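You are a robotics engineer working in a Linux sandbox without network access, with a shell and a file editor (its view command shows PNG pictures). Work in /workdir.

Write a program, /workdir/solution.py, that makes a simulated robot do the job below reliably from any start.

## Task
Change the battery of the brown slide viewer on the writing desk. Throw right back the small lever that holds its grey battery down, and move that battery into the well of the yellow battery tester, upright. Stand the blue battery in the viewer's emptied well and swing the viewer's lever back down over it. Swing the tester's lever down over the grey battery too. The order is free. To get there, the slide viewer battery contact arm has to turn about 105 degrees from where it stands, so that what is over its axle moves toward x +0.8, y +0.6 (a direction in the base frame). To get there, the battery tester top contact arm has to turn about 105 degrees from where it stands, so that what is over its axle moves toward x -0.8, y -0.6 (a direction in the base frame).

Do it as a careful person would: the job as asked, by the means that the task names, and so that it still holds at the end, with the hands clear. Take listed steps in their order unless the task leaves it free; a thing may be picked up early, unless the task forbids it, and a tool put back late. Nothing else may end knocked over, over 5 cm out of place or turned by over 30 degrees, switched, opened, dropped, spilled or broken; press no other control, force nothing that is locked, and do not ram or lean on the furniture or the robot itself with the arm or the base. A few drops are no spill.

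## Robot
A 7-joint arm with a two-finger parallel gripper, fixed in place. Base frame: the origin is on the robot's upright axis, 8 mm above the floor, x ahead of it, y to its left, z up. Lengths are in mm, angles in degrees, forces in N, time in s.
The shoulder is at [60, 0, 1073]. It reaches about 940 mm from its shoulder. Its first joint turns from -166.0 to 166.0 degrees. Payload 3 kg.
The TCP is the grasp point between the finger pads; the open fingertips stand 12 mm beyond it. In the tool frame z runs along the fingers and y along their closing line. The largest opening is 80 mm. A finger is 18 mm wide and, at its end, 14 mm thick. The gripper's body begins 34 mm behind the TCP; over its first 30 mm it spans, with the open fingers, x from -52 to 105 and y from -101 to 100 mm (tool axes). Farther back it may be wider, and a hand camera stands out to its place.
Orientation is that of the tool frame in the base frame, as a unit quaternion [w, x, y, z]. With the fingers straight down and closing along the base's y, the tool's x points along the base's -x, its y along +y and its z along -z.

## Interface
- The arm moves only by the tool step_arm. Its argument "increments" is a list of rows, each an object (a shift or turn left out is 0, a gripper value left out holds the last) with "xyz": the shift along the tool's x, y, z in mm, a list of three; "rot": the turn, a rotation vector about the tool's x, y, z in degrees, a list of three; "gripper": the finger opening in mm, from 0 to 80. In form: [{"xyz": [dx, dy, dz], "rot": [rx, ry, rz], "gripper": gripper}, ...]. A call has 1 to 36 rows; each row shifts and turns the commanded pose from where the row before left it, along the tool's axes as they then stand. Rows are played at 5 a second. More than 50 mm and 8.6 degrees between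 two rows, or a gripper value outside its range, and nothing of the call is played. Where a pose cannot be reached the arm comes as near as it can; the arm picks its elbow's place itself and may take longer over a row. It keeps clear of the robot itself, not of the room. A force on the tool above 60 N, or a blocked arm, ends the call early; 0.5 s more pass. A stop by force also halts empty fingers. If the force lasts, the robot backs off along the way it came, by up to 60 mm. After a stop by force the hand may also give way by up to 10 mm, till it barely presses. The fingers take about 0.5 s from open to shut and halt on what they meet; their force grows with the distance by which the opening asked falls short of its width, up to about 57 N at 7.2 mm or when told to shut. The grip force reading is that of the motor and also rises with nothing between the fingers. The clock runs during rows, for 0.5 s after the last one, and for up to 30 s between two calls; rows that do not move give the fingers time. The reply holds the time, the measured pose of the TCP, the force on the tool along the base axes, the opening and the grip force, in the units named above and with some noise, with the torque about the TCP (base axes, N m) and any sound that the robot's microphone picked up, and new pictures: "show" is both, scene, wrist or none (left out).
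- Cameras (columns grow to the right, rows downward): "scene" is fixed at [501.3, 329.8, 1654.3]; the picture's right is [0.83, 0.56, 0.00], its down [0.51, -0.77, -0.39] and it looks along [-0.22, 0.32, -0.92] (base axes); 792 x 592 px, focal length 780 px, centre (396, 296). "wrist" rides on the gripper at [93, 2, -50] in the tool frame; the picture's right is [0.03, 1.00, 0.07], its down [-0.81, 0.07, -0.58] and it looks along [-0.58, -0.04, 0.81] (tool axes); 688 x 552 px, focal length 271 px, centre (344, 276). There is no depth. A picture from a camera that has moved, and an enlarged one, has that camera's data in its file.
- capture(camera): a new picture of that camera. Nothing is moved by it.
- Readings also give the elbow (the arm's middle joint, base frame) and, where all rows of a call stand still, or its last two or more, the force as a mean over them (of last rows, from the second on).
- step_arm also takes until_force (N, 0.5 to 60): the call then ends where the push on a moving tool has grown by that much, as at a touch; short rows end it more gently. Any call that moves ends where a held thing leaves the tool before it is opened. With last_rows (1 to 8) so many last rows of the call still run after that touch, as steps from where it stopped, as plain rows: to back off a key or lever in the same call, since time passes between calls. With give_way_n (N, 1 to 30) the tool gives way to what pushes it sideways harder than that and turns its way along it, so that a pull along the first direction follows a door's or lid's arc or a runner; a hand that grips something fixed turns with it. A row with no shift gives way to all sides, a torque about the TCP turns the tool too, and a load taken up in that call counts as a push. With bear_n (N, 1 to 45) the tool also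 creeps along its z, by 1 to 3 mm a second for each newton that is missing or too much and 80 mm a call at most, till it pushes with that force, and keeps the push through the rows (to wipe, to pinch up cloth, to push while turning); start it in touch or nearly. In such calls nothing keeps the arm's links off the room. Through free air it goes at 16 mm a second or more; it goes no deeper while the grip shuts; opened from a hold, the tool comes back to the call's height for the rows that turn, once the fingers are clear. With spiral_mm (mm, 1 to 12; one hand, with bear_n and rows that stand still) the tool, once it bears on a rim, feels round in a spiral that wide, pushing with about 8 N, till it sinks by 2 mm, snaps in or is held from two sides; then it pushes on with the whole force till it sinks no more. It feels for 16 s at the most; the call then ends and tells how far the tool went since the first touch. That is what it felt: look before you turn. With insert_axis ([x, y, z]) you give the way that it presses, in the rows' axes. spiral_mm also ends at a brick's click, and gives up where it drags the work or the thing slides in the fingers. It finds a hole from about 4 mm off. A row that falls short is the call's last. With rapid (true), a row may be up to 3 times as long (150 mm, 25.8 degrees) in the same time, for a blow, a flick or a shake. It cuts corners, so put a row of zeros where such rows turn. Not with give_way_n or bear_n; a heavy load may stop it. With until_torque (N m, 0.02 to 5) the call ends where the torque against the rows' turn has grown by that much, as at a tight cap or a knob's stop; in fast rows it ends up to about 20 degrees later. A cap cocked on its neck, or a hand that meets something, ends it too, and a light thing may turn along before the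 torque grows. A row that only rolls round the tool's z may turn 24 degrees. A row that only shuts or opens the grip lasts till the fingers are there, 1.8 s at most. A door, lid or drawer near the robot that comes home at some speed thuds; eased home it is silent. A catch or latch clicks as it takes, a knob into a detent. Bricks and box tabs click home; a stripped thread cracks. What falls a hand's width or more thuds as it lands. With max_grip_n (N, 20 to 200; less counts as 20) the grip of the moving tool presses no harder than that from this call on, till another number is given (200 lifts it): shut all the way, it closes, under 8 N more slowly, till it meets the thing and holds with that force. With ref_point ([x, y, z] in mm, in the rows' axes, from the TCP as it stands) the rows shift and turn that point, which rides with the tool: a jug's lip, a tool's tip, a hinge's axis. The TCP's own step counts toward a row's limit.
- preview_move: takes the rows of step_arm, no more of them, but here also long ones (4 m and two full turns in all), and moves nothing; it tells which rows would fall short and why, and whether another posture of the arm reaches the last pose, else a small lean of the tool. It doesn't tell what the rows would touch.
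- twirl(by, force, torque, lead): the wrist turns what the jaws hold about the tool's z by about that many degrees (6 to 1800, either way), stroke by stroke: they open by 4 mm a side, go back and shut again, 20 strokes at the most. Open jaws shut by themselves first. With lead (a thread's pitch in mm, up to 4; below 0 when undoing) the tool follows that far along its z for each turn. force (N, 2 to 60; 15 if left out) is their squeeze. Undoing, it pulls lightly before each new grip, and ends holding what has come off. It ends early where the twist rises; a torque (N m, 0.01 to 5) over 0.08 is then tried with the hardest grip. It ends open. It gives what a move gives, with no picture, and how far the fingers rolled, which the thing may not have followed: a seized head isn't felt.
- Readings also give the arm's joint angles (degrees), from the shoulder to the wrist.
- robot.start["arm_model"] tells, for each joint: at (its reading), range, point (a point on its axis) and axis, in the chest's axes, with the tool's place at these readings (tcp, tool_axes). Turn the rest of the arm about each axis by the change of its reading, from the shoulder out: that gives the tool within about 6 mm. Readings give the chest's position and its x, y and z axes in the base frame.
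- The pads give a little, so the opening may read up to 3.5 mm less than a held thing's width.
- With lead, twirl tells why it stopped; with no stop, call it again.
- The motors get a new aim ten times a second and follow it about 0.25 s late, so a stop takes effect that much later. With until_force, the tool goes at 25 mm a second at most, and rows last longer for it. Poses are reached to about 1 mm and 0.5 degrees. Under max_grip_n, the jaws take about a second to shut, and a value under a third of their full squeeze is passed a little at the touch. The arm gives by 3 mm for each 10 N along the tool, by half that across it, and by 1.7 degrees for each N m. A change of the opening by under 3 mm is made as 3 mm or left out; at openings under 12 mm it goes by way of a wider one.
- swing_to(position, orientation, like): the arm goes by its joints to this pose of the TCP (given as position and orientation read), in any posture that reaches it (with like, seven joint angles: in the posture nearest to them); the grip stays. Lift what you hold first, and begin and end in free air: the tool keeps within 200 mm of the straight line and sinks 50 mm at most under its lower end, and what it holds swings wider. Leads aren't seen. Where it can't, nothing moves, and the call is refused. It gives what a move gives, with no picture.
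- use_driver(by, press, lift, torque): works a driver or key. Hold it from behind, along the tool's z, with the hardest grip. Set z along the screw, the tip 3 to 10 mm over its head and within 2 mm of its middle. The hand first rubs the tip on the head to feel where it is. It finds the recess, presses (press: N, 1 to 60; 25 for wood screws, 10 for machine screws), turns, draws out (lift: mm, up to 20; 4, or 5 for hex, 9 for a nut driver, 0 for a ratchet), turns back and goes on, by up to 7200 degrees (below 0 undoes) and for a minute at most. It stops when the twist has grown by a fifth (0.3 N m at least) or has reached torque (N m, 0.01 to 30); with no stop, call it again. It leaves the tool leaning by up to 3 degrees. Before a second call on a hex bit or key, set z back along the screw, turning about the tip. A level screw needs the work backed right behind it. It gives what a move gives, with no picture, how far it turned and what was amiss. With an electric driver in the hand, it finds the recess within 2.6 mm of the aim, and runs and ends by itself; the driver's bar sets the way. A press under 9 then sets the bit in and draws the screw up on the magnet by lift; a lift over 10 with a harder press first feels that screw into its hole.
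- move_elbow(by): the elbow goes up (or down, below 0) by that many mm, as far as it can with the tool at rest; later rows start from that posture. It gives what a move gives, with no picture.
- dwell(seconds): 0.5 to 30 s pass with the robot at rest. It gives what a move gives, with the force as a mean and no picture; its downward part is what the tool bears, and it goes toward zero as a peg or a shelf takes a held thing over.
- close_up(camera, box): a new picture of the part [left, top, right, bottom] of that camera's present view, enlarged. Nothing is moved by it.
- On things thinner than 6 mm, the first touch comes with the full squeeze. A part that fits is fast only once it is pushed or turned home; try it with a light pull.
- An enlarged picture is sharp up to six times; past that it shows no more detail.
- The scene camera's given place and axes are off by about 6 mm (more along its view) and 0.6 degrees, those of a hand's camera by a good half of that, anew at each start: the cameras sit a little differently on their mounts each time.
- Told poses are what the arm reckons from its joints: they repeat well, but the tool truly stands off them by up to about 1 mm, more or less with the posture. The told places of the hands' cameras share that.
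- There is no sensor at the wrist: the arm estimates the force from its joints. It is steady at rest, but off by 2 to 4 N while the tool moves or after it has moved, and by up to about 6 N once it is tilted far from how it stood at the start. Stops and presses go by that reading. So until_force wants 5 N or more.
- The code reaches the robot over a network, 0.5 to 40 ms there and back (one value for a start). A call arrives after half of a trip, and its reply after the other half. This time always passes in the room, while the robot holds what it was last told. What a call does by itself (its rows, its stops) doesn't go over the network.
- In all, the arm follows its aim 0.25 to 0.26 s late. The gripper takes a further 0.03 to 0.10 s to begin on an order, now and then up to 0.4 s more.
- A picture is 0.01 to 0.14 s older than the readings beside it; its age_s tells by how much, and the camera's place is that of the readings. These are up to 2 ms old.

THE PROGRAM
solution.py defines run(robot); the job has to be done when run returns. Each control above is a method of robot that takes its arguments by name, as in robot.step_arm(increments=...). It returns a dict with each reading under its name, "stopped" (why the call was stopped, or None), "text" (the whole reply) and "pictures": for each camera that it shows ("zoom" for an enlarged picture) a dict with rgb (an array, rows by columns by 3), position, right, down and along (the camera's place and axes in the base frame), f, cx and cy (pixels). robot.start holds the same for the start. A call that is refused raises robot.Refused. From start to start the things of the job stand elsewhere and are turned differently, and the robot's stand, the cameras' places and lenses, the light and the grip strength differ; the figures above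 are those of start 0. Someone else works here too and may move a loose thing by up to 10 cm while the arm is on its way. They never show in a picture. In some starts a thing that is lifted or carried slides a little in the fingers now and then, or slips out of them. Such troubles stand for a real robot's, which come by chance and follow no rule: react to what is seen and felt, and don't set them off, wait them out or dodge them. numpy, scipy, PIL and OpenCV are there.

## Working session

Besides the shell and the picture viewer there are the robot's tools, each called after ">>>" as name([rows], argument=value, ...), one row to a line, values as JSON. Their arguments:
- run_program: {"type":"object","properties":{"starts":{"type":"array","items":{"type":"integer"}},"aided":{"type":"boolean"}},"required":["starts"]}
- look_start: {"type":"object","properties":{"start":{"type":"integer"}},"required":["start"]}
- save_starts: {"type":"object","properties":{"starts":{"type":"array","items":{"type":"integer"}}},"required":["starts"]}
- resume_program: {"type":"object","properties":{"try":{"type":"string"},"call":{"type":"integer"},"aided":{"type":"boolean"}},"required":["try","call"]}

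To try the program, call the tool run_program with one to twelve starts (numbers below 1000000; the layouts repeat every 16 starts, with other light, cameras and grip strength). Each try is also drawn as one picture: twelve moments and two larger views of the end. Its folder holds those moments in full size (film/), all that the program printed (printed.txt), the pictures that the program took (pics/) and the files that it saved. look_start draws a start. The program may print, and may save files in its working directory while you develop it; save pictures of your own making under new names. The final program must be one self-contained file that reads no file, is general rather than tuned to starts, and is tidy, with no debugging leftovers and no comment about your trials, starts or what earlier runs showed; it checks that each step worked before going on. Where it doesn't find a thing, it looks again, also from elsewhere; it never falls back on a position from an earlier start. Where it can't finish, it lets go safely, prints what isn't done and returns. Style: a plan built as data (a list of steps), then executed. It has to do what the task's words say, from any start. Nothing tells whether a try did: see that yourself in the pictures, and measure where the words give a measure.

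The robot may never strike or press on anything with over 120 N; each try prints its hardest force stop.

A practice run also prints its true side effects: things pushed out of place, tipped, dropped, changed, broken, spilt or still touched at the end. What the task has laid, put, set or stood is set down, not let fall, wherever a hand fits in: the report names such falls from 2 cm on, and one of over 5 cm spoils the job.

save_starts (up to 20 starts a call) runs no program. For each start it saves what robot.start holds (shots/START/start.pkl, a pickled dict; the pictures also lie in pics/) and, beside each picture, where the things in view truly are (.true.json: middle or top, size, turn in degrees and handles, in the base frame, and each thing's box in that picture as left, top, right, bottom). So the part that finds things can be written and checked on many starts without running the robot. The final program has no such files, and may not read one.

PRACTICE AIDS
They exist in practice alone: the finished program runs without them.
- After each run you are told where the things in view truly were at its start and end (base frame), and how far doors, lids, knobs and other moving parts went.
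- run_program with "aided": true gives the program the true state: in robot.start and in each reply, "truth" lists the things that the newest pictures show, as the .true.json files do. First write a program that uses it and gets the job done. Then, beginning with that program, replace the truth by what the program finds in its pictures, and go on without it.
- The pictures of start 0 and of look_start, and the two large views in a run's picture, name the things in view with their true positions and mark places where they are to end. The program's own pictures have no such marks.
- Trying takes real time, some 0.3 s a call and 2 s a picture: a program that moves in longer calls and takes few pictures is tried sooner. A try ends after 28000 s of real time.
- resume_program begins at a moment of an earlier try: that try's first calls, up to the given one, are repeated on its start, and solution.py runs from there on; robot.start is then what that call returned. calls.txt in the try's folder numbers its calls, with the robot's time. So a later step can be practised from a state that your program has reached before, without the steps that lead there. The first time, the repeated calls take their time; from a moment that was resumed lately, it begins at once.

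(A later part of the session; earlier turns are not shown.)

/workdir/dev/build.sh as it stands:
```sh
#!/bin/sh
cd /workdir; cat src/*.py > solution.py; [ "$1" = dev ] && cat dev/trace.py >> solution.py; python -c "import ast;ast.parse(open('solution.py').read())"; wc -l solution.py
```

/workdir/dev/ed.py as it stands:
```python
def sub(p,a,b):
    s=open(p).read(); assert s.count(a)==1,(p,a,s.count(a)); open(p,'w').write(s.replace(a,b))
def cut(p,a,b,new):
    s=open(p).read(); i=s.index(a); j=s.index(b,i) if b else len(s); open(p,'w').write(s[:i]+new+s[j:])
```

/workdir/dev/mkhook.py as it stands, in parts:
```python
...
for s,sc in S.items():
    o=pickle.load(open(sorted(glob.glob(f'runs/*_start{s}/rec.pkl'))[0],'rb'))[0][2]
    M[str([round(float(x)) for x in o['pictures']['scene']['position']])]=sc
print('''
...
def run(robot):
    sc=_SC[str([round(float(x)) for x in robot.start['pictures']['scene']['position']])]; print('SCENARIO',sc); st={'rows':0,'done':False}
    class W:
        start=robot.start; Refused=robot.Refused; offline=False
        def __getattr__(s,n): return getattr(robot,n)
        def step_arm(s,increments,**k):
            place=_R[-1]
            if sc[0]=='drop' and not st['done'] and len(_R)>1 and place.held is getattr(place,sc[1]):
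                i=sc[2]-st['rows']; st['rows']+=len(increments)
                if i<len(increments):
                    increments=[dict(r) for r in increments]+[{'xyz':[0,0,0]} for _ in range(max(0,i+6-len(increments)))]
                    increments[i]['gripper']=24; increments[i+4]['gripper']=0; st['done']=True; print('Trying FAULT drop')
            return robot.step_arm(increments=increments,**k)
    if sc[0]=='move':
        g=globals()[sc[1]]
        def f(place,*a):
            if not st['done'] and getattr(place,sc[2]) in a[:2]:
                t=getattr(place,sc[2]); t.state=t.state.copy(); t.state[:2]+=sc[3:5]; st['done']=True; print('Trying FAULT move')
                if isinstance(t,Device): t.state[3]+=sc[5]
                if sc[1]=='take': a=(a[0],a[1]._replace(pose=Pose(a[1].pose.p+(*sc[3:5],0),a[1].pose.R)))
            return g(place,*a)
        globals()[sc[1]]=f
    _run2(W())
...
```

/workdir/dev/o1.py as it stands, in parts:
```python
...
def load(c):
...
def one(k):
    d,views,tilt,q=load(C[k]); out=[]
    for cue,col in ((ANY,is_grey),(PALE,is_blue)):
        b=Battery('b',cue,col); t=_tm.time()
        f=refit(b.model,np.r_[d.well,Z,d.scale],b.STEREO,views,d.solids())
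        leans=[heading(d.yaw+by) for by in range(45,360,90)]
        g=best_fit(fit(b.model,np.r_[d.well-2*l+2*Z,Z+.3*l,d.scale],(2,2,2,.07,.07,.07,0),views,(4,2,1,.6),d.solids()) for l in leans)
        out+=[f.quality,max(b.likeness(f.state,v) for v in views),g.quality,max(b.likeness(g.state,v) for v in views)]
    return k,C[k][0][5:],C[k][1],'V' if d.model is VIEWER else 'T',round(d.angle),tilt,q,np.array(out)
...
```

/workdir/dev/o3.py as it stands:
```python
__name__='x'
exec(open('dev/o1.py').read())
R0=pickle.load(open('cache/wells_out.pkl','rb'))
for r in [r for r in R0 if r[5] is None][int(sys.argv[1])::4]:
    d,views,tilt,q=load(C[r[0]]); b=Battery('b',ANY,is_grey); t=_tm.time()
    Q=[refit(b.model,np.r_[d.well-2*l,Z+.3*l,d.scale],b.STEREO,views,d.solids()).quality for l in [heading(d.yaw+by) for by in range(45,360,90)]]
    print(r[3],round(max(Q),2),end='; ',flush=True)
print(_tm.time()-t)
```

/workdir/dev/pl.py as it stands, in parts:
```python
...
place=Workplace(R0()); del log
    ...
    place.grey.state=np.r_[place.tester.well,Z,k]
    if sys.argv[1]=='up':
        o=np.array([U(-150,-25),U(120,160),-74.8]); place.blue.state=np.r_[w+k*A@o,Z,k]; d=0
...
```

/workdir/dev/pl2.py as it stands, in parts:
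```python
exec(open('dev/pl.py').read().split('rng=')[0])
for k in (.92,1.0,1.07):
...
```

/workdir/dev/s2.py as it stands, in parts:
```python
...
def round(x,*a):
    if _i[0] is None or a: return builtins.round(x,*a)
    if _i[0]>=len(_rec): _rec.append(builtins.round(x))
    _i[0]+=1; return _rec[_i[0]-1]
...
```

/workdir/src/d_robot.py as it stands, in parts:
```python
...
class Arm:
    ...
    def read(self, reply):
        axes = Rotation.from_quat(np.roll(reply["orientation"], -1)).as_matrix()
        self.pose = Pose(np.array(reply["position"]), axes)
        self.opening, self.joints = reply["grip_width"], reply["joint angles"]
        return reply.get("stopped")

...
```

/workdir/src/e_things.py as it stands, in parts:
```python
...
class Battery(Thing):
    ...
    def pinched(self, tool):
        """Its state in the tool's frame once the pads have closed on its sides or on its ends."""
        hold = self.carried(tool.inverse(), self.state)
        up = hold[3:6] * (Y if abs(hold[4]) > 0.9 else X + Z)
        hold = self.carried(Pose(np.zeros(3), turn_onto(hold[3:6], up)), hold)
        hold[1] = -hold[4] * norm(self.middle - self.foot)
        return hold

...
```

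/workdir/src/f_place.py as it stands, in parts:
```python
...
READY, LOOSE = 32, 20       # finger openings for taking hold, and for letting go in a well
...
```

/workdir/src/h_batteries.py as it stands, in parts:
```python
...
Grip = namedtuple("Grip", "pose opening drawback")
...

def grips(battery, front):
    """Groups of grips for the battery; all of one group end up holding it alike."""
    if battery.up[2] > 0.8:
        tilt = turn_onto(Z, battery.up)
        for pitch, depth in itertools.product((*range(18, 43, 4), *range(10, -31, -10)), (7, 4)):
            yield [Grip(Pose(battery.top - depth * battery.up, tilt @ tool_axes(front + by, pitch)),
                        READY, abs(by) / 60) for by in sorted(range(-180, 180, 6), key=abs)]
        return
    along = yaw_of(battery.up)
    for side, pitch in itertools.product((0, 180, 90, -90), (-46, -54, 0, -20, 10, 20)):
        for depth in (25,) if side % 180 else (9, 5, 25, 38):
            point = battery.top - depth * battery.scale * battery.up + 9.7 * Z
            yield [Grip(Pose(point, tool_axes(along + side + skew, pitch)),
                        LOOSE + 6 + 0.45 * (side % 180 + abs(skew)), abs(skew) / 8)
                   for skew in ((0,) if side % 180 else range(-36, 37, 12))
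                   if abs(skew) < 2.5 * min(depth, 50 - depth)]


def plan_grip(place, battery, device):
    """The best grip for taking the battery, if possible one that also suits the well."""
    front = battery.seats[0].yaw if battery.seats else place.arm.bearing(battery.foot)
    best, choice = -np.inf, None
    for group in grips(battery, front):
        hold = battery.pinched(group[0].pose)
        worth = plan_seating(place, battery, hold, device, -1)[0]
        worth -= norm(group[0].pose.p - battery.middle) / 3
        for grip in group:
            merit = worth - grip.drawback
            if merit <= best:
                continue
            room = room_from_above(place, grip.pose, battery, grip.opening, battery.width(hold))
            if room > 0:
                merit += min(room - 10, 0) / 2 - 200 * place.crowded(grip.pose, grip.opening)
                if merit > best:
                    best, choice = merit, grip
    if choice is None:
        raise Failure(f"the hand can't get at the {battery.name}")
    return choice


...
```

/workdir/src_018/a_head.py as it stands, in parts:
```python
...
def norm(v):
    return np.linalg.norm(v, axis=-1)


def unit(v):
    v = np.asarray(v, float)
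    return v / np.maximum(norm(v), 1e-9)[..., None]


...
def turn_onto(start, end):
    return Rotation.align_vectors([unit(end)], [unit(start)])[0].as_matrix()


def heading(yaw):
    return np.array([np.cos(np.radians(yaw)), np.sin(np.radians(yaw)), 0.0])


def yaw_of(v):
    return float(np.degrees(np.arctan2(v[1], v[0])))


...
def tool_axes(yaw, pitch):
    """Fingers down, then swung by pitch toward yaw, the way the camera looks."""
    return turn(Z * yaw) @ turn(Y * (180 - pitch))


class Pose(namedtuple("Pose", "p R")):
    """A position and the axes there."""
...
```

```bash
cd /workdir && sed -i "s/Battery('b',ANY,is_grey)/Battery('b',ANY,is_grey,[])/" dev/o3.py && sed -i "s/Battery('b',cue,col)/Battery('b',cue,col,[])/" dev/o1.py && python - <<'E'
s=open('dev/pl.py').read()
s=s.replace("    if sys.argv[1]=='up':","    if sys.argv[1]=='lean':\n        d=45+90*n; l=heading(yaw+d); o=l; place.blue.seats=[place.viewer]; place.blue.state=np.r_[w-2*l+2*Z,unit(Z+.3*l),k]\n    elif sys.argv[1]=='up':")
open('dev/pl.py','w').write(s)
s=open('dev/mkhook.py').read()
s=s.replace("""    o=pickle.load(open(sorted(glob.glob(f'runs/*_start{s}/rec.pkl'))[0],'rb'))[0][2]
    M[str([round(float(x)) for x in o['pictures']['scene']['position']])]=sc""","""    M[tuple(json.load(open(sorted(glob.glob(f'runs/*_start{s}/pics/000_scene.json'))[-1]))['position'])]=sc""")
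s=s.replace("_SC[str([round(float(x)) for x in robot.start['pictures']['scene']['position']])]","_SC[min(_SC,key=lambda p:norm(np.subtract(p,robot.start['pictures']['scene']['position'])))]")
open('dev/mkhook.py','w').write(s)
E
(OMP_NUM_THREADS=1 timeout 500 python dev/o3.py 0 & OMP_NUM_THREADS=1 timeout 500 sh -c 'python dev/pl.py lean 1 8; python dev/pl.py up 1 10; python dev/pl.py ly 1 10' >/tmp/o 2>&1; wait; cat /tmp/o); grep -h SCENARIO runs/017_start*/printed.txt | tr '\n' ' '
```

```text
T 0.3; T 0.38; V 0.4; T 0.39; T 0.35; V 0.34; T 0.32; T 0.27; T 0.37; T 0.33; V 0.35; T 0.25; T 0.27; V 0.3; T 0.26; T 0.26; V 0.31; V 0.4; V 0.36; T 0.28; V 0.35; T 0.34; T 0.27; 2.6655774116516113
k 1.00 r 699 [-0.  1.] 45 FAIL
k 0.99 r 680 [-1. -0.] 135 dyaw 155 6 pitch 6 open 32 hold [17.1 -0.  42.3] room 1.4  seat -0.1 0 2.4s
k 0.97 r 689 [-0. -1.] 225 dyaw 25 pitch 37 open 32 hold [16.8  0.  41.5] room 3.8  seat -0.3 0 2.4s
k 0.96 r 781 [1. 0.] 315 FAIL
k 0.95 r 736 [0. 1.] 405 FAIL
k 1.07 r 730 [-1.  0.] 495 dyaw 23 pitch 23 open 32 hold [15.3  0.  47.2] room 0.1  seat -4.4 0 2.5s
k 1.01 r 759 [-0. -1.] 585 dyaw 25 pitch 37 open 32 hold [17.6  0.  43.6] room 3.9  seat 0.0 0 2.1s
k 1.05 r 761 [ 1. -0.] 675 dyaw -163 4 pitch -12 open 32 hold [-15.7  -0.   43.1] room 1.5  seat -100.0 None 3.3s
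k 1.00 r 630 [-99. 142.] 0 dyaw -46 pitch 22 open 32 hold [17.4 -0.  43. ] room 2.8  seat 0.0 0 2.3s
k 0.92 r 680 [-133.  136.] 0 dyaw -15 pitch 18 open 32 hold [13.1 -0.  40.4] room 4.6  seat 0.0 0 2.0s
k 0.95 r 764 [-59. 142.] 0 dyaw -58  pitch 38 open 32 hold [25.2 -0.  32.2] room 3.3  seat -100.0 None 3.9s
k 0.96 r 767 [-73. 157.] 0 dyaw -62  pitch 22 open 32 hold [16.7 -0.  41.3] room 13.4  seat -0.4 0 1.7s
k 0.93 r 711 [-117.  154.] 0 dyaw -32 itch 18 open 32 hold [13.2 -0.  40.5] room 11.1  seat 0.0 0 1.6s
k 1.00 r 726 [-126.  152.] 0 dyaw -21 pitch 22 open 32 hold [17.4 -0.  43. ] room 12.9  seat 0.0 0 1.6s
k 0.95 r 663 [-149.  146.] 0 dyaw -2 pitch 18 open 32 hold [13.5 -0.  41.7] room 13.2  seat -0.5 0 1.3s
k 1.04 r 663 [-131.  139.] 0 dyaw -16 pitch 22 open 32 hold [18.  -0.  44.6] room 9.3  seat 0.0 0 2.0s
k 1.06 r 787 [-39. 146.] 0 FAIL
k 0.96 r 638 [-103.  133.] 0 dyaw 87 8 pitch -30 open 32 hold [-20.6  -0.   35.7] room 10.6  seat -100.0 None 5.1s
k 1.00 r 620 [-128.  187.] -170 dyaw -170 1 pitch -46 open 26 hold [24.5  0.  39.4] room 1.3  seat -2.5 30 1.9s
k 1.04 r 633 [-129.  154.] -86 dyaw -86  pitch 10 open 26 hold [27.6 -0.   5. ] room 3.1  seat -100.0 None 2.2s
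k 1.04 r 611 [-152.  150.] 169 dyaw 169 0 pitch -46 open 26 hold [25.8  0.  40.6] room 1.6  seat -1.4 30 1.8s
k 1.00 r 695 [-107.  179.] -158 dyaw -68  pitch 0 open 66 hold [-0.  25.2  9.7] room 4.3  seat -100.0 None 2.4s
k 1.02 r 749 [-68. 149.] 115 dyaw 127 0 pitch -46 open 31 hold [25.2 -0.  40.1] room 1.4  seat -1.9 30 1.9s
k 1.03 r 723 [-49. 218.] -10 dyaw -10 pitch 0 open 26 hold [26.  -0.   9.7] room 4.5  seat -100.0 None 2.2s
k 0.96 r 733 [-88. 211.] 167 dyaw 167 2 pitch -46 open 26 hold [23.4  0.  38.1] room 1.0  seat -3.6 30 1.8s
k 0.94 r 821 [-39. 214.] 139 dyaw 163 6 pitch -46 open 37 hold [ 9.6 -0.  23.9] room 0.9  seat -100.0 None 1.7s
k 1.03 r 699 [-171.  171.] -66 dyaw -66  pitch 0 open 26 hold [25.9 -0.   9.7] room 4.4  seat -100.0 None 2.1s
k 1.03 r 745 [-89. 171.] 81 dyaw -111  pitch 0 open 31 hold [-26.1   0.    9.7] room 4.5  seat -100.0 None 2.1s
SCENARIO ['drop', 'grey', 3] SCENARIO ['drop', 'grey', 7] SCENARIO ['drop', 'grey', 9] SCENARIO ['drop', 'blue', 16] SCENARIO ['drop', 'grey', 11]     sc=_SC[str([round(float(x)) for x in robot.start['pictures']['scene']['position']])]; print('SCENARIO',sc); st={'rows':0,'done':False} SCENARIO ['drop', 'blue', 6] SCENARIO ['drop', 'blue', 9] SCENARIO ['drop', 'blue', 13] SCENARIO ['move', 'take', 'blue', -50, 45] SCENARIO ['move', 'seat', 'tester', -60, -50, 15] SCENARIO ['move', 'plan_stroke', 'viewer', -25, 10, -8] 
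```

```bash
cd /workdir && cat > /tmp/e.py <<'E'
exec(open('dev/ed.py').read())
h='src/h_batteries.py'
cut(h,'def grips(','    along = yaw_of(battery.up)','''def standing_grips(battery, front):
    """Groups of grips by the upper end: with the middle of the pads, or else nearer their edge."""
    tilt = turn_onto(Z, battery.up)
    pitches = *range(18, 43, 4), *range(10, -31, -10)
    for (depth, short), pitch in itertools.product(((7, 0), (4, 0), (4, 5)), pitches):
        point = battery.top - depth * battery.up
        yield [Grip(Pose(point - short * heading(front + by), tilt @ tool_axes(front + by, pitch)),
                    READY, abs(by) / 60 + 3 * short) for by in sorted(range(-180, 180, 6), key=abs)]


def lying_grips(battery):
    """Groups of grips by the sides or by the ends."""
''')
sub(h,'''    best, choice = -np.inf, None
    for group in grips(battery, front):
        hold = battery.pinched(group[0].pose)
''','''    best, choice = -np.inf, None
    for group in standing_grips(battery, front) if battery.up[2] > 0.8 else lying_grips(battery):
        hold = battery.pinched(group[0].pose)   # all grips of a group end up holding it alike
''')
E
python /tmp/e.py && sh dev/build.sh && (OMP_NUM_THREADS=1 timeout 500 python dev/pl.py lean 1 8 & OMP_NUM_THREADS=1 timeout 500 sh -c 'python dev/pl.py up 1 10' >/tmp/o 2>&1; wait; cat /tmp/o)
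```

```text
1409 solution.py
k 1.00 r 699 [-0.  1.] 45 dyaw -36 pitch 18 open 32 hold [12.7  0.  44.7] room 0.1  seat -0.1 0 6.3s
k 0.99 r 680 [-1. -0.] 135 dyaw 155 6 pitch 6 open 32 hold [17.1 -0.  42.3] room 1.4  seat -0.1 0 3.4s
k 0.97 r 689 [-0. -1.] 225 dyaw 25 pitch 37 open 32 hold [16.8  0.  41.5] room 3.8  seat -0.3 0 3.3s
k 0.96 r 781 [1. 0.] 315 dyaw 29 pitch 17 open 32 hold [11.9 -0.  42.8] room 1.3  seat -0.3 0 4.4s
k 0.95 r 736 [0. 1.] 405 dyaw -5 pitch 11 open 32 hold [11.4 -0.  41.4] room 0.6  seat -0.6 0 4.9s
k 1.07 r 730 [-1.  0.] 495 dyaw 23 pitch 23 open 32 hold [15.3  0.  47.2] room 0.1  seat -4.4 0 4.7s
k 1.01 r 759 [-0. -1.] 585 dyaw 25 pitch 37 open 32 hold [17.6  0.  43.6] room 3.9  seat 0.0 0 2.7s
k 1.05 r 761 [ 1. -0.] 675 dyaw 36 pitch 22 open 32 hold [16.8  0.  45.9] room 1.3  seat -1.2 24 4.9s
k 1.00 r 630 [-99. 142.] 0 dyaw -46 pitch 22 open 32 hold [17.4 -0.  43. ] room 2.8  seat 0.0 0 3.3s
k 0.92 r 680 [-133.  136.] 0 dyaw -15 pitch 18 open 32 hold [13.1 -0.  40.4] room 4.6  seat 0.0 0 3.1s
k 0.95 r 764 [-59. 142.] 0 dyaw -64  pitch 22 open 32 hold [11.8 -0.  42.6] room 4.1  seat 0.0 0 5.2s
k 0.96 r 767 [-73. 157.] 0 dyaw -62  pitch 22 open 32 hold [16.7 -0.  41.3] room 13.4  seat -0.4 0 2.6s
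k 0.93 r 711 [-117.  154.] 0 dyaw -32 itch 18 open 32 hold [13.2 -0.  40.5] room 11.1  seat 0.0 0 2.3s
k 1.00 r 726 [-126.  152.] 0 dyaw -21 pitch 22 open 32 hold [17.4 -0.  43. ] room 12.9  seat 0.0 0 2.3s
k 0.95 r 663 [-149.  146.] 0 dyaw -2 pitch 18 open 32 hold [13.5 -0.  41.7] room 13.2  seat -0.5 0 2.0s
k 1.04 r 663 [-131.  139.] 0 dyaw -16 pitch 22 open 32 hold [18.  -0.  44.6] room 9.3  seat 0.0 0 2.6s
k 1.06 r 787 [-39. 146.] 0 FAIL
k 0.96 r 638 [-103.  133.] 0 dyaw -87  pitch 30 open 32 hold [17.8 -0.  40.8] room 9.8  seat -2.8 24 5.3s
```

```bash
cd /workdir && sh dev/build.sh dev && python dev/mkhook.py '{"20":["drop","grey",9],"25":["drop","blue",9],"26":["drop","blue",13],"36":["drop","grey",6],"37":["drop","grey",10],"38":["drop","blue",11],"39":["drop","blue",14],"40":["drop","blue",18],"41":["drop","grey",12],"42":["drop","blue",10]}' >> solution.py && python -c "import solution" && tail -22 solution.py | head -4 | cut -c1-200
```

```text
1488 solution.py
    class W:
        start=robot.start; Refused=robot.Refused; offline=False
        def __getattr__(s,n): return getattr(robot,n)
        def step_arm(s,increments,**k):
```

>>> run_program(starts=[20,25,26,36,37,38,39,40,41,42], aided=true)

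```text
start 20: the program ran to its end; ended at 1128 s after 653 calls; force stops 0; side effects: none; picture: runs/020_start20/film.png
truly, at the start (base frame, mm): slide viewer battery contact arm middle [422.0, 621.0, 828.0], turned to 2.2 degrees (shut 0.0, open 110.0); battery middle [422.0, 622.0, 801.0], turned -36.0 degrees; battery tester well top [495.0, 505.0, 734.0], turned -64.0 degrees; television stand middle [-253.0, 1558.0, 280.0], turned -46.0 degrees; battery tester top contact arm middle [518.0, 516.0, 802.0], turned to 110.0 degrees (shut 0.0, open 110.0); battery middle [221.0, 606.0, 731.0], turned 168.0 degrees; slide viewer battery well top [422.0, 622.0, 777.0], turned -36.0 degrees
truly, at the end (base frame, mm): slide viewer battery contact arm middle [427.0, 627.0, 828.0], turned to 1.9 degrees (shut 0.0, open 110.0); battery middle [495.0, 506.0, 757.0], turned -77.0 degrees; battery tester well top [497.0, 507.0, 734.0], turned -64.0 degrees; television stand middle [-253.0, 1558.0, 280.0], turned -46.0 degrees; battery tester top contact arm middle [496.0, 506.0, 784.0], turned to 1.8 degrees (shut 0.0, open 110.0); battery middle [425.0, 627.0, 801.0], turned 180.0 degrees; slide viewer battery well top [427.0, 628.0, 777.0], turned -36.0 degrees
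truly, parts that move: slide viewer battery contact arm turns from 0 (shut) to 110 (open) degrees: 2.2 at the start, 0.9 to 110 on the way, 1.9 at the end; battery tester top contact arm turns from 0 (shut) to 110 (open) degrees: 110 at the start, 0.6 to 110 on the way, 1.8 at the end; slide viewer light button slides from 0 (shut) to 3 (open) mm: -0 at the start, -0 to -0 on the way, -0 at the end; battery tester test button slides from 0 (shut) to 3 (open) mm: -0 at the start, -0 to -0 on the way, -0 at the end; adding machine zero button slides from 0 (shut) to 3 (open) mm: -0 at the start, -0 to -0 on the way, -0 at the end; adding machine plus button slides from 0 (shut) to 3 (open) mm: -0 at the start, -0 to -0 on the way, -0 at the end; adding machine three button slides from 0 (shut) to 3 (open) mm: -0 at the start, -0 to -0 on the way, -0 at the end; adding machine two button slides from 0 (shut) to 3 (open) mm: -0 at the start, -0 to -0 on the way, -0 at the end

start 25: the program ran to its end; ended at 447 s after 358 calls; force stops 0; side effects: none; picture: runs/020_start25/film.png
truly, at the start (base frame, mm): slide viewer battery contact arm middle [438.0, 589.0, 970.0], turned to 2.4 degrees (shut 0.0, open 110.0); battery middle [439.0, 590.0, 938.0], turned -50.0 degrees; battery tester well top [518.0, 455.0, 860.0], turned -45.0 degrees; battery tester top contact arm middle [539.0, 476.0, 940.0], turned to 110.0 degrees (shut 0.0, open 110.0); battery middle [272.0, 658.0, 857.0], turned -66.0 degrees; slide viewer battery well top [439.0, 590.0, 911.0], turned -50.0 degrees; slide viewer light button middle [344.0, 566.0, 951.0], slid to -0.0 (shut 0.0, open 3.0); slide viewer middle [369.0, 587.0, 898.0], turned -50.0 degrees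; battery tester test button middle [468.0, 405.0, 863.0], slid to -0.0 (shut 0.0, open 3.0); battery tester middle [495.0, 432.0, 873.0], turned -45.0 degrees; adding machine zero button middle [448.0, 692.0, 876.0], slid to -0.0 (shut 0.0, open 3.0); adding machine one button middle [477.0, 723.0, 876.0], slid to -0.0 (shut 0.0, open 3.0); adding machine two button middle [509.0, 693.0, 876.0], slid to -0.0 (shut 0.0, open 3.0); photo slide middle [321.0, 746.0, 832.0], turned -42.0 degrees; adding machine three button middle [540.0, 663.0, 876.0], slid to -0.0 (shut 0.0, open 3.0)
truly, at the end (base frame, mm): slide viewer battery contact arm middle [441.0, 591.0, 970.0], turned to 2.0 degrees (shut 0.0, open 110.0); battery middle [519.0, 455.0, 887.0], turned -64.0 degrees; battery tester well top [520.0, 455.0, 860.0], turned -46.0 degrees; battery tester top contact arm middle [519.0, 454.0, 920.0], turned to 2.4 degrees (shut 0.0, open 110.0); battery middle [441.0, 591.0, 938.0], turned 15.0 degrees; slide viewer battery well top [443.0, 592.0, 911.0], turned -51.0 degrees; slide viewer light button middle [347.0, 569.0, 951.0], slid to -0.0 (shut 0.0, open 3.0); slide viewer middle [372.0, 590.0, 898.0], turned -51.0 degrees; battery tester test button middle [469.0, 405.0, 863.0], slid to -0.0 (shut 0.0, open 3.0); battery tester middle [496.0, 432.0, 873.0], turned -46.0 degrees; adding machine zero button middle [448.0, 692.0, 876.0], slid to -0.0 (shut 0.0, open 3.0); adding machine one button middle [477.0, 723.0, 876.0], slid to -0.0 (shut 0.0, open 3.0); adding machine two button middle [509.0, 693.0, 876.0], slid to -0.0 (shut 0.0, open 3.0); photo slide middle [321.0, 746.0, 832.0], turned -42.0 degrees; adding machine three button middle [540.0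, 663.0, 876.0], slid to -0.0 (shut 0.0, open 3.0)
truly, parts that move: slide viewer battery contact arm turns from 0 (shut) to 110 (open) degrees: 2.4 at the start, 1.1 to 110 on the way, 2 at the end; battery tester top contact arm turns from 0 (shut) to 110 (open) degrees: 110 at the start, 1 to 110 on the way, 2.4 at the end; slide viewer light button slides from 0 (shut) to 3 (open) mm: -0 at the start, -0 to -0 on the way, -0 at the end; battery tester test button slides from 0 (shut) to 3 (open) mm: -0 at the start, -0 to -0 on the way, -0 at the end; adding machine zero button slides from 0 (shut) to 3 (open) mm: -0 at the start, -0 to -0 on the way, -0 at the end; adding machine one button slides from 0 (shut) to 3 (open) mm: -0 at the start, -0 to -0 on the way, -0 at the end; adding machine two button slides from 0 (shut) to 3 (open) mm: -0 at the start, -0 to -0 on the way, -0 at the end; adding machine three button slides from 0 (shut) to 3 (open) mm: -0 at the start, -0 to -0 on the way, -0 at the end

start 26: the program ran to its end; ended at 830 s after 507 calls; force stops 0; side effects: cell blue on the floor; picture: runs/020_start26/film.png
truly, at the start (base frame, mm): slide viewer battery contact arm middle [451.0, 666.0, 869.0], turned to 2.2 degrees (shut 0.0, open 110.0); battery middle [452.0, 667.0, 840.0], turned -44.0 degrees; battery tester well top [546.0, 535.0, 770.0], turned -60.0 degrees; television stand middle [-278.0, 1624.0, 296.0], turned -44.0 degrees; battery tester top contact arm middle [569.0, 549.0, 842.0], turned to 110.0 degrees (shut 0.0, open 110.0); battery middle [264.0, 663.0, 767.0], turned 103.0 degrees; slide viewer battery well top [452.0, 667.0, 816.0], turned -44.0 degrees
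truly, at the end (base frame, mm): slide viewer battery contact arm middle [473.0, 685.0, 887.0], turned to 110.0 degrees (shut 0.0, open 110.0); battery middle [547.0, 537.0, 795.0], turned -60.0 degrees; battery tester well top [546.0, 535.0, 770.0], turned -60.0 degrees; television stand middle [-278.0, 1624.0, 296.0], turned -44.0 degrees; battery tester top contact arm middle [569.0, 549.0, 842.0], turned to 110.0 degrees (shut 0.0, open 110.0); battery middle [363.0, 817.0, 11.0], turned 66.0 degrees; slide viewer battery well top [454.0, 666.0, 816.0], turned -45.0 degrees
truly, parts that move: slide viewer battery contact arm turns from 0 (shut) to 110 (open) degrees: 2.2 at the start, 1.5 to 110 on the way, 110 at the end; battery tester top contact arm turns from 0 (shut) to 110 (open) degrees: 110 at the start, 110 to 110 on the way, 110 at the end; slide viewer light button slides from 0 (shut) to 3 (open) mm: -0 at the start, -0 to -0 on the way, -0 at the end; battery tester test button slides from 0 (shut) to 3 (open) mm: -0 at the start, -0 to -0 on the way, -0 at the end; adding machine plus button slides from 0 (shut) to 3 (open) mm: -0 at the start, -0 to -0 on the way, -0 at the end; adding machine three button slides from 0 (shut) to 3 (open) mm: -0 at the start, -0 to -0 on the way, -0 at the end; adding machine zero button slides from 0 (shut) to 3 (open) mm: -0 at the start, -0 to -0 on the way, -0 at the end; adding machine two button slides from 0 (shut) to 3 (open) mm: -0 at the start, -0 to -0 on the way, -0 at the end

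start 36: the program ran to its end; ended at 384 s after 327 calls; force stops 0; side effects: none; picture: runs/020_start36/film.png
truly, at the start (base frame, mm): slide viewer battery contact arm middle [422.0, 621.0, 828.0], turned to 2.2 degrees (shut 0.0, open 110.0); battery middle [422.0, 622.0, 801.0], turned -36.0 degrees; battery tester well top [495.0, 505.0, 734.0], turned -64.0 degrees; television stand middle [-253.0, 1558.0, 280.0], turned -46.0 degrees; battery tester top contact arm middle [518.0, 516.0, 802.0], turned to 110.0 degrees (shut 0.0, open 110.0); battery middle [221.0, 606.0, 731.0], turned 168.0 degrees; slide viewer battery well top [422.0, 622.0, 777.0], turned -36.0 degrees; slide viewer light button middle [347.0, 582.0, 812.0], slid to -0.0 (shut 0.0, open 3.0)
truly, at the end (base frame, mm): slide viewer battery contact arm middle [427.0, 625.0, 828.0], turned to 2.1 degrees (shut 0.0, open 110.0); battery middle [496.0, 507.0, 757.0], turned -69.0 degrees; battery tester well top [498.0, 507.0, 734.0], turned -63.0 degrees; television stand middle [-253.0, 1558.0, 280.0], turned -46.0 degrees; battery tester top contact arm middle [497.0, 507.0, 784.0], turned to 1.7 degrees (shut 0.0, open 110.0); battery middle [427.0, 625.0, 801.0], turned 176.0 degrees; slide viewer battery well top [428.0, 626.0, 777.0], turned -37.0 degrees; slide viewer light button middle [352.0, 587.0, 812.0], slid to -0.0 (shut 0.0, open 3.0)
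truly, parts that move: slide viewer battery contact arm turns from 0 (shut) to 110 (open) degrees: 2.2 at the start, 0.1 to 110 on the way, 2.1 at the end; battery tester top contact arm turns from 0 (shut) to 110 (open) degrees: 110 at the start, -0 to 110 on the way, 1.7 at the end; slide viewer light button slides from 0 (shut) to 3 (open) mm: -0 at the start, -0 to -0 on the way, -0 at the end; battery tester test button slides from 0 (shut) to 3 (open) mm: -0 at the start, -0 to -0 on the way, -0 at the end; adding machine zero button slides from 0 (shut) to 3 (open) mm: -0 at the start, -0 to -0 on the way, -0 at the end; adding machine plus button slides from 0 (shut) to 3 (open) mm: -0 at the start, -0 to -0 on the way, -0 at the end; adding machine three button slides from 0 (shut) to 3 (open) mm: -0 at the start, -0 to -0 on the way, -0 at the end; adding machine two button slides from 0 (shut) to 3 (open) mm: -0 at the start, -0 to -0 on the way, -0 at the end

start 37: the program ran to its end; ended at 483 s after 370 calls; force stops 0; side effects: none; picture: runs/020_start37/film.png
truly, at the start (base frame, mm): slide viewer battery contact arm middle [359.0, 647.0, 833.0], turned to 2.7 degrees (shut 0.0, open 110.0); battery middle [359.0, 648.0, 805.0], turned -54.0 degrees; battery tester well top [448.0, 552.0, 738.0], turned -51.0 degrees; television stand middle [-353.0, 1577.0, 284.0], turned -44.0 degrees; battery tester top contact arm middle [468.0, 568.0, 806.0], turned to 110.0 degrees (shut 0.0, open 110.0); battery middle [233.0, 727.0, 735.0], turned -80.0 degrees; slide viewer battery well top [360.0, 648.0, 781.0], turned -54.0 degrees
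truly, at the end (base frame, mm): slide viewer battery contact arm middle [364.0, 649.0, 832.0], turned to 2.3 degrees (shut 0.0, open 110.0); battery middle [448.0, 551.0, 761.0], turned -144.0 degrees; battery tester well top [447.0, 552.0, 738.0], turned -51.0 degrees; television stand middle [-353.0, 1577.0, 284.0], turned -44.0 degrees; battery tester top contact arm middle [446.0, 551.0, 789.0], turned to 2.7 degrees (shut 0.0, open 110.0); battery middle [364.0, 648.0, 805.0], turned -14.0 degrees; slide viewer battery well top [366.0, 649.0, 781.0], turned -56.0 degrees
truly, parts that move: slide viewer battery contact arm turns from 0 (shut) to 110 (open) degrees: 2.7 at the start, 0.6 to 110 on the way, 2.3 at the end; battery tester top contact arm turns from 0 (shut) to 110 (open) degrees: 110 at the start, 0.5 to 110 on the way, 2.7 at the end; slide viewer light button slides from 0 (shut) to 3 (open) mm: -0 at the start, -0 to -0 on the way, -0 at the end; battery tester test button slides from 0 (shut) to 3 (open) mm: -0 at the start, -0 to -0 on the way, -0 at the end; adding machine plus button slides from 0 (shut) to 3 (open) mm: -0 at the start, -0 to -0 on the way, -0 at the end; adding machine three button slides from 0 (shut) to 3 (open) mm: -0 at the start, -0 to -0 on the way, -0 at the end; adding machine zero button slides from 0 (shut) to 3 (open) mm: -0 at the start, -0 to -0 on the way, -0 at the end; adding machine two button slides from 0 (shut) to 3 (open) mm: -0 at the start, -0 to -0 on the way, -0 at the end

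start 38: the program ran to its end; ended at 403 s after 344 calls; force stops 0; side effects: none; picture: runs/020_start38/film.png
truly, at the start (base frame, mm): slide viewer battery contact arm middle [442.0, 619.0, 944.0], turned to 2.3 degrees (shut 0.0, open 110.0); battery middle [443.0, 620.0, 913.0], turned -53.0 degrees; battery tester well top [511.0, 489.0, 837.0], turned -60.0 degrees; television stand middle [-283.0, 1722.0, 321.0], turned -49.0 degrees; battery tester top contact arm middle [537.0, 503.0, 915.0], turned to 110.0 degrees (shut 0.0, open 110.0); battery middle [145.0, 665.0, 834.0], turned 3.0 degrees; slide viewer battery well top [443.0, 620.0, 887.0], turned -53.0 degrees; slide viewer light button middle [348.0, 602.0, 926.0], slid to -0.0 (shut 0.0, open 3.0); slide viewer middle [374.0, 621.0, 874.0], turned -53.0 degrees
truly, at the end (base frame, mm): slide viewer battery contact arm middle [450.0, 621.0, 944.0], turned to 2.1 degrees (shut 0.0, open 110.0); battery middle [511.0, 490.0, 863.0], turned -59.0 degrees; battery tester well top [513.0, 491.0, 837.0], turned -59.0 degrees; television stand middle [-283.0, 1722.0, 321.0], turned -49.0 degrees; battery tester top contact arm middle [511.0, 490.0, 895.0], turned to 2.1 degrees (shut 0.0, open 110.0); battery middle [450.0, 620.0, 913.0], turned -40.0 degrees; slide viewer battery well top [451.0, 621.0, 887.0], turned -55.0 degrees; slide viewer light button middle [356.0, 606.0, 926.0], slid to -0.0 (shut 0.0, open 3.0); slide viewer middle [382.0, 624.0, 874.0], turned -55.0 degrees
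truly, parts that move: slide viewer battery contact arm turns from 0 (shut) to 110 (open) degrees: 2.3 at the start, 0.9 to 110 on the way, 2.1 at the end; battery tester top contact arm turns from 0 (shut) to 110 (open) degrees: 110 at the start, 1 to 110 on the way, 2.1 at the end; slide viewer light button slides from 0 (shut) to 3 (open) mm: -0 at the start, -0 to -0 on the way, -0 at the end; battery tester test button slides from 0 (shut) to 3 (open) mm: -0 at the start, -0 to -0 on the way, -0 at the end; adding machine plus button slides from 0 (shut) to 3 (open) mm: -0 at the start, -0 to -0 on the way, -0 at the end; adding machine three button slides from 0 (shut) to 3 (open) mm: -0 at the start, -0 to -0 on the way, -0 at the end; adding machine zero button slides from 0 (shut) to 3 (open) mm: -0 at the start, -0 to -0 on the way, -0 at the end; adding machine two button slides from 0 (shut) to 3 (open) mm: -0 at the start, -0 to -0 on the way, -0 at the end

start 39: the program ran to its end; ended at 404 s after 347 calls; force stops 0; side effects: none; picture: runs/020_start39/film.png
truly, at the start (base frame, mm): slide viewer battery contact arm middle [377.0, 654.0, 891.0], turned to 2.3 degrees (shut 0.0, open 110.0); battery middle [378.0, 655.0, 861.0], turned -36.0 degrees; battery tester well top [466.0, 528.0, 789.0], turned -59.0 degrees; television stand middle [-480.0, 1572.0, 301.0], turned -39.0 degrees; battery tester top contact arm middle [490.0, 542.0, 863.0], turned to 110.0 degrees (shut 0.0, open 110.0); battery middle [168.0, 637.0, 786.0], turned -44.0 degrees; slide viewer battery well top [378.0, 655.0, 836.0], turned -36.0 degrees; slide viewer light button middle [297.0, 613.0, 873.0], slid to -0.0 (shut 0.0, open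 3.0); slide viewer middle [315.0, 637.0, 824.0], turned -36.0 degrees; battery tester test button middle [409.0, 494.0, 791.0], slid to -0.0 (shut 0.0, open 3.0); battery tester middle [440.0, 512.0, 801.0], turned -59.0 degrees; adding machine zero button middle [368.0, 754.0, 803.0], slid to -0.0 (shut 0.0, open 3.0)
truly, at the end (base frame, mm): slide viewer battery contact arm middle [383.0, 660.0, 891.0], turned to 2.0 degrees (shut 0.0, open 110.0); battery middle [464.0, 530.0, 814.0], turned -59.0 degrees; battery tester well top [465.0, 530.0, 789.0], turned -59.0 degrees; television stand middle [-480.0, 1572.0, 301.0], turned -39.0 degrees; battery tester top contact arm middle [464.0, 530.0, 844.0], turned to 1.9 degrees (shut 0.0, open 110.0); battery middle [383.0, 660.0, 861.0], turned 2.0 degrees; slide viewer battery well top [384.0, 661.0, 836.0], turned -35.0 degrees; slide viewer light button middle [304.0, 617.0, 873.0], slid to -0.0 (shut 0.0, open 3.0); slide viewer middle [321.0, 642.0, 824.0], turned -35.0 degrees; battery tester test button middle [409.0, 497.0, 791.0], slid to -0.0 (shut 0.0, open 3.0); battery tester middle [439.0, 515.0, 801.0], turned -59.0 degrees; adding machine zero button middle [368.0, 754.0, 803.0], slid to -0.0 (shut 0.0, open 3.0)
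truly, parts that move: slide viewer battery contact arm turns from 0 (shut) to 110 (open) degrees: 2.3 at the start, 0.8 to 110 on the way, 2 at the end; battery tester top contact arm turns from 0 (shut) to 110 (open) degrees: 110 at the start, 0.8 to 110 on the way, 1.9 at the end; slide viewer light button slides from 0 (shut) to 3 (open) mm: -0 at the start, -0 to -0 on the way, -0 at the end; battery tester test button slides from 0 (shut) to 3 (open) mm: -0 at the start, -0 to -0 on the way, -0 at the end; adding machine zero button slides from 0 (shut) to 3 (open) mm: -0 at the start, -0 to -0 on the way, -0 at the end; adding machine plus button slides from 0 (shut) to 3 (open) mm: -0 at the start, -0 to -0 on the way, -0 at the end; adding machine three button slides from 0 (shut) to 3 (open) mm: -0 at the start, -0 to -0 on the way, -0 at the end; adding machine two button slides from 0 (shut) to 3 (open) mm: -0 at the start, -0 to -0 on the way, -0 at the end

start 40: the program ran to its end; ended at 337 s after 282 calls; force stops 0; side effects: cell blue was dropped, not set down; picture: runs/020_start40/film.png
truly, at the start (base frame, mm): slide viewer battery contact arm middle [484.0, 631.0, 827.0], turned to 1.7 degrees (shut 0.0, open 110.0); battery middle [485.0, 632.0, 799.0], turned -40.0 degrees; battery tester well top [557.0, 500.0, 732.0], turned -59.0 degrees; television stand middle [-207.0, 1567.0, 278.0], turned -46.0 degrees; battery tester top contact arm middle [580.0, 513.0, 801.0], turned to 110.0 degrees (shut 0.0, open 110.0); battery middle [355.0, 700.0, 729.0], turned 149.0 degrees; slide viewer battery well top [485.0, 632.0, 776.0], turned -40.0 degrees; battery tester test button middle [505.0, 469.0, 734.0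], slid to -0.0 (shut 0.0, open 3.0); battery tester middle [533.0, 485.0, 743.0], turned -59.0 degrees
truly, at the end (base frame, mm): slide viewer battery contact arm middle [503.0, 652.0, 844.0], turned to 110.0 degrees (shut 0.0, open 110.0); battery middle [559.0, 501.0, 756.0], turned -59.0 degrees; battery tester well top [558.0, 500.0, 732.0], turned -59.0 degrees; television stand middle [-207.0, 1567.0, 278.0], turned -46.0 degrees; battery tester top contact arm middle [580.0, 513.0, 801.0], turned to 110.0 degrees (shut 0.0, open 110.0); battery middle [528.0, 564.0, 712.0], turned -139.0 degrees; slide viewer battery well top [486.0, 633.0, 776.0], turned -40.0 degrees; battery tester test button middle [505.0, 468.0, 734.0], slid to -0.0 (shut 0.0, open 3.0); battery tester middle [533.0, 485.0, 743.0], turned -59.0 degrees
truly, parts that move: slide viewer battery contact arm turns from 0 (shut) to 110 (open) degrees: 1.7 at the start, 1.6 to 110 on the way, 110 at the end; battery tester top contact arm turns from 0 (shut) to 110 (open) degrees: 110 at the start, 110 to 110 on the way, 110 at the end; battery tester test button slides from 0 (shut) to 3 (open) mm: -0 at the start, -0 to -0 on the way, -0 at the end; slide viewer light button slides from 0 (shut) to 3 (open) mm: -0 at the start, -0 to -0 on the way, -0 at the end; adding machine zero button slides from 0 (shut) to 3 (open) mm: -0 at the start, -0 to -0 on the way, -0 at the end; adding machine three button slides from 0 (shut) to 3 (open) mm: -0 at the start, -0 to -0 on the way, -0 at the end; adding machine plus button slides from 0 (shut) to 3 (open) mm: -0 at the start, -0 to -0 on the way, -0 at the end; adding machine two button slides from 0 (shut) to 3 (open) mm: -0 at the start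, -0 to -0 on the way, -0 at the end

start 41: the program ran to its end; ended at 520 s after 408 calls; force stops 0; side effects: none; picture: runs/020_start41/film.png
truly, at the start (base frame, mm): slide viewer battery contact arm middle [438.0, 589.0, 970.0], turned to 2.4 degrees (shut 0.0, open 110.0); battery middle [439.0, 590.0, 938.0], turned -50.0 degrees; battery tester well top [518.0, 455.0, 860.0], turned -45.0 degrees; battery tester top contact arm middle [539.0, 476.0, 940.0], turned to 110.0 degrees (shut 0.0, open 110.0); battery middle [272.0, 658.0, 857.0], turned -66.0 degrees; slide viewer battery well top [439.0, 590.0, 911.0], turned -50.0 degrees; slide viewer light button middle [344.0, 566.0, 951.0], slid to -0.0 (shut 0.0, open 3.0); slide viewer middle [369.0, 587.0, 898.0], turned -50.0 degrees; battery tester test button middle [468.0, 405.0, 863.0], slid to -0.0 (shut 0.0, open 3.0); adding machine zero button middle [448.0, 692.0, 876.0], slid to -0.0 (shut 0.0, open 3.0); photo slide middle [321.0, 746.0, 832.0], turned -42.0 degrees
truly, at the end (base frame, mm): slide viewer battery contact arm middle [443.0, 592.0, 970.0], turned to 2.0 degrees (shut 0.0, open 110.0); battery middle [516.0, 454.0, 888.0], turned -131.0 degrees; battery tester well top [518.0, 455.0, 860.0], turned -44.0 degrees; battery tester top contact arm middle [517.0, 454.0, 919.0], turned to 2.2 degrees (shut 0.0, open 110.0); battery middle [442.0, 592.0, 938.0], turned -10.0 degrees; slide viewer battery well top [444.0, 593.0, 911.0], turned -50.0 degrees; slide viewer light button middle [349.0, 570.0, 951.0], slid to -0.0 (shut 0.0, open 3.0); slide viewer middle [374.0, 591.0, 898.0], turned -50.0 degrees; battery tester test button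 middle [468.0, 404.0, 863.0], slid to -0.0 (shut 0.0, open 3.0); adding machine zero button middle [448.0, 692.0, 876.0], slid to -0.0 (shut 0.0, open 3.0); photo slide middle [321.0, 746.0, 832.0], turned -42.0 degrees
truly, parts that move: slide viewer battery contact arm turns from 0 (shut) to 110 (open) degrees: 2.4 at the start, 0.8 to 110 on the way, 2 at the end; battery tester top contact arm turns from 0 (shut) to 110 (open) degrees: 110 at the start, 0.7 to 110 on the way, 2.2 at the end; slide viewer light button slides from 0 (shut) to 3 (open) mm: -0 at the start, -0 to -0 on the way, -0 at the end; battery tester test button slides from 0 (shut) to 3 (open) mm: -0 at the start, -0 to -0 on the way, -0 at the end; adding machine zero button slides from 0 (shut) to 3 (open) mm: -0 at the start, -0 to -0 on the way, -0 at the end; adding machine plus button slides from 0 (shut) to 3 (open) mm: -0 at the start, -0 to -0 on the way, -0 at the end; adding machine three button slides from 0 (shut) to 3 (open) mm: -0 at the start, -0 to -0 on the way, -0 at the end; adding machine minus button slides from 0 (shut) to 3 (open) mm: -0 at the start, -0 to -0 on the way, -0 at the end

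start 42: the program ran to its end; ended at 399 s after 346 calls; force stops 0; side effects: none; picture: runs/020_start42/film.png
truly, at the start (base frame, mm): slide viewer battery contact arm middle [451.0, 666.0, 869.0], turned to 2.2 degrees (shut 0.0, open 110.0); battery middle [452.0, 667.0, 840.0], turned -44.0 degrees; battery tester well top [546.0, 535.0, 770.0], turned -60.0 degrees; television stand middle [-278.0, 1624.0, 296.0], turned -44.0 degrees; battery tester top contact arm middle [569.0, 549.0, 842.0], turned to 110.0 degrees (shut 0.0, open 110.0); battery middle [264.0, 663.0, 767.0], turned 103.0 degrees; slide viewer battery well top [452.0, 667.0, 816.0], turned -44.0 degrees
truly, at the end (base frame, mm): slide viewer battery contact arm middle [456.0, 668.0, 869.0], turned to 1.8 degrees (shut 0.0, open 110.0); battery middle [550.0, 537.0, 794.0], turned -61.0 degrees; battery tester well top [549.0, 536.0, 770.0], turned -61.0 degrees; television stand middle [-278.0, 1624.0, 296.0], turned -44.0 degrees; battery tester top contact arm middle [547.0, 536.0, 823.0], turned to 2.2 degrees (shut 0.0, open 110.0); battery middle [456.0, 668.0, 840.0], turned 111.0 degrees; slide viewer battery well top [457.0, 669.0, 816.0], turned -45.0 degrees
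truly, parts that move: slide viewer battery contact arm turns from 0 (shut) to 110 (open) degrees: 2.2 at the start, 0.9 to 110 on the way, 1.8 at the end; battery tester top contact arm turns from 0 (shut) to 110 (open) degrees: 110 at the start, 0.8 to 110 on the way, 2.2 at the end; slide viewer light button slides from 0 (shut) to 3 (open) mm: -0 at the start, -0 to -0 on the way, -0 at the end; battery tester test button slides from 0 (shut) to 3 (open) mm: -0 at the start, -0 to -0 on the way, -0 at the end; adding machine zero button slides from 0 (shut) to 3 (open) mm: -0 at the start, -0 to -0 on the way, -0 at the end; adding machine plus button slides from 0 (shut) to 3 (open) mm: -0 at the start, -0 to -0 on the way, -0 at the end; adding machine three button slides from 0 (shut) to 3 (open) mm: -0 at the start, -0 to -0 on the way, -0 at the end; adding machine minus button slides from 0 (shut) to 3 (open) mm: -0 at the start, -0 to -0 on the way, -0 at the end
```

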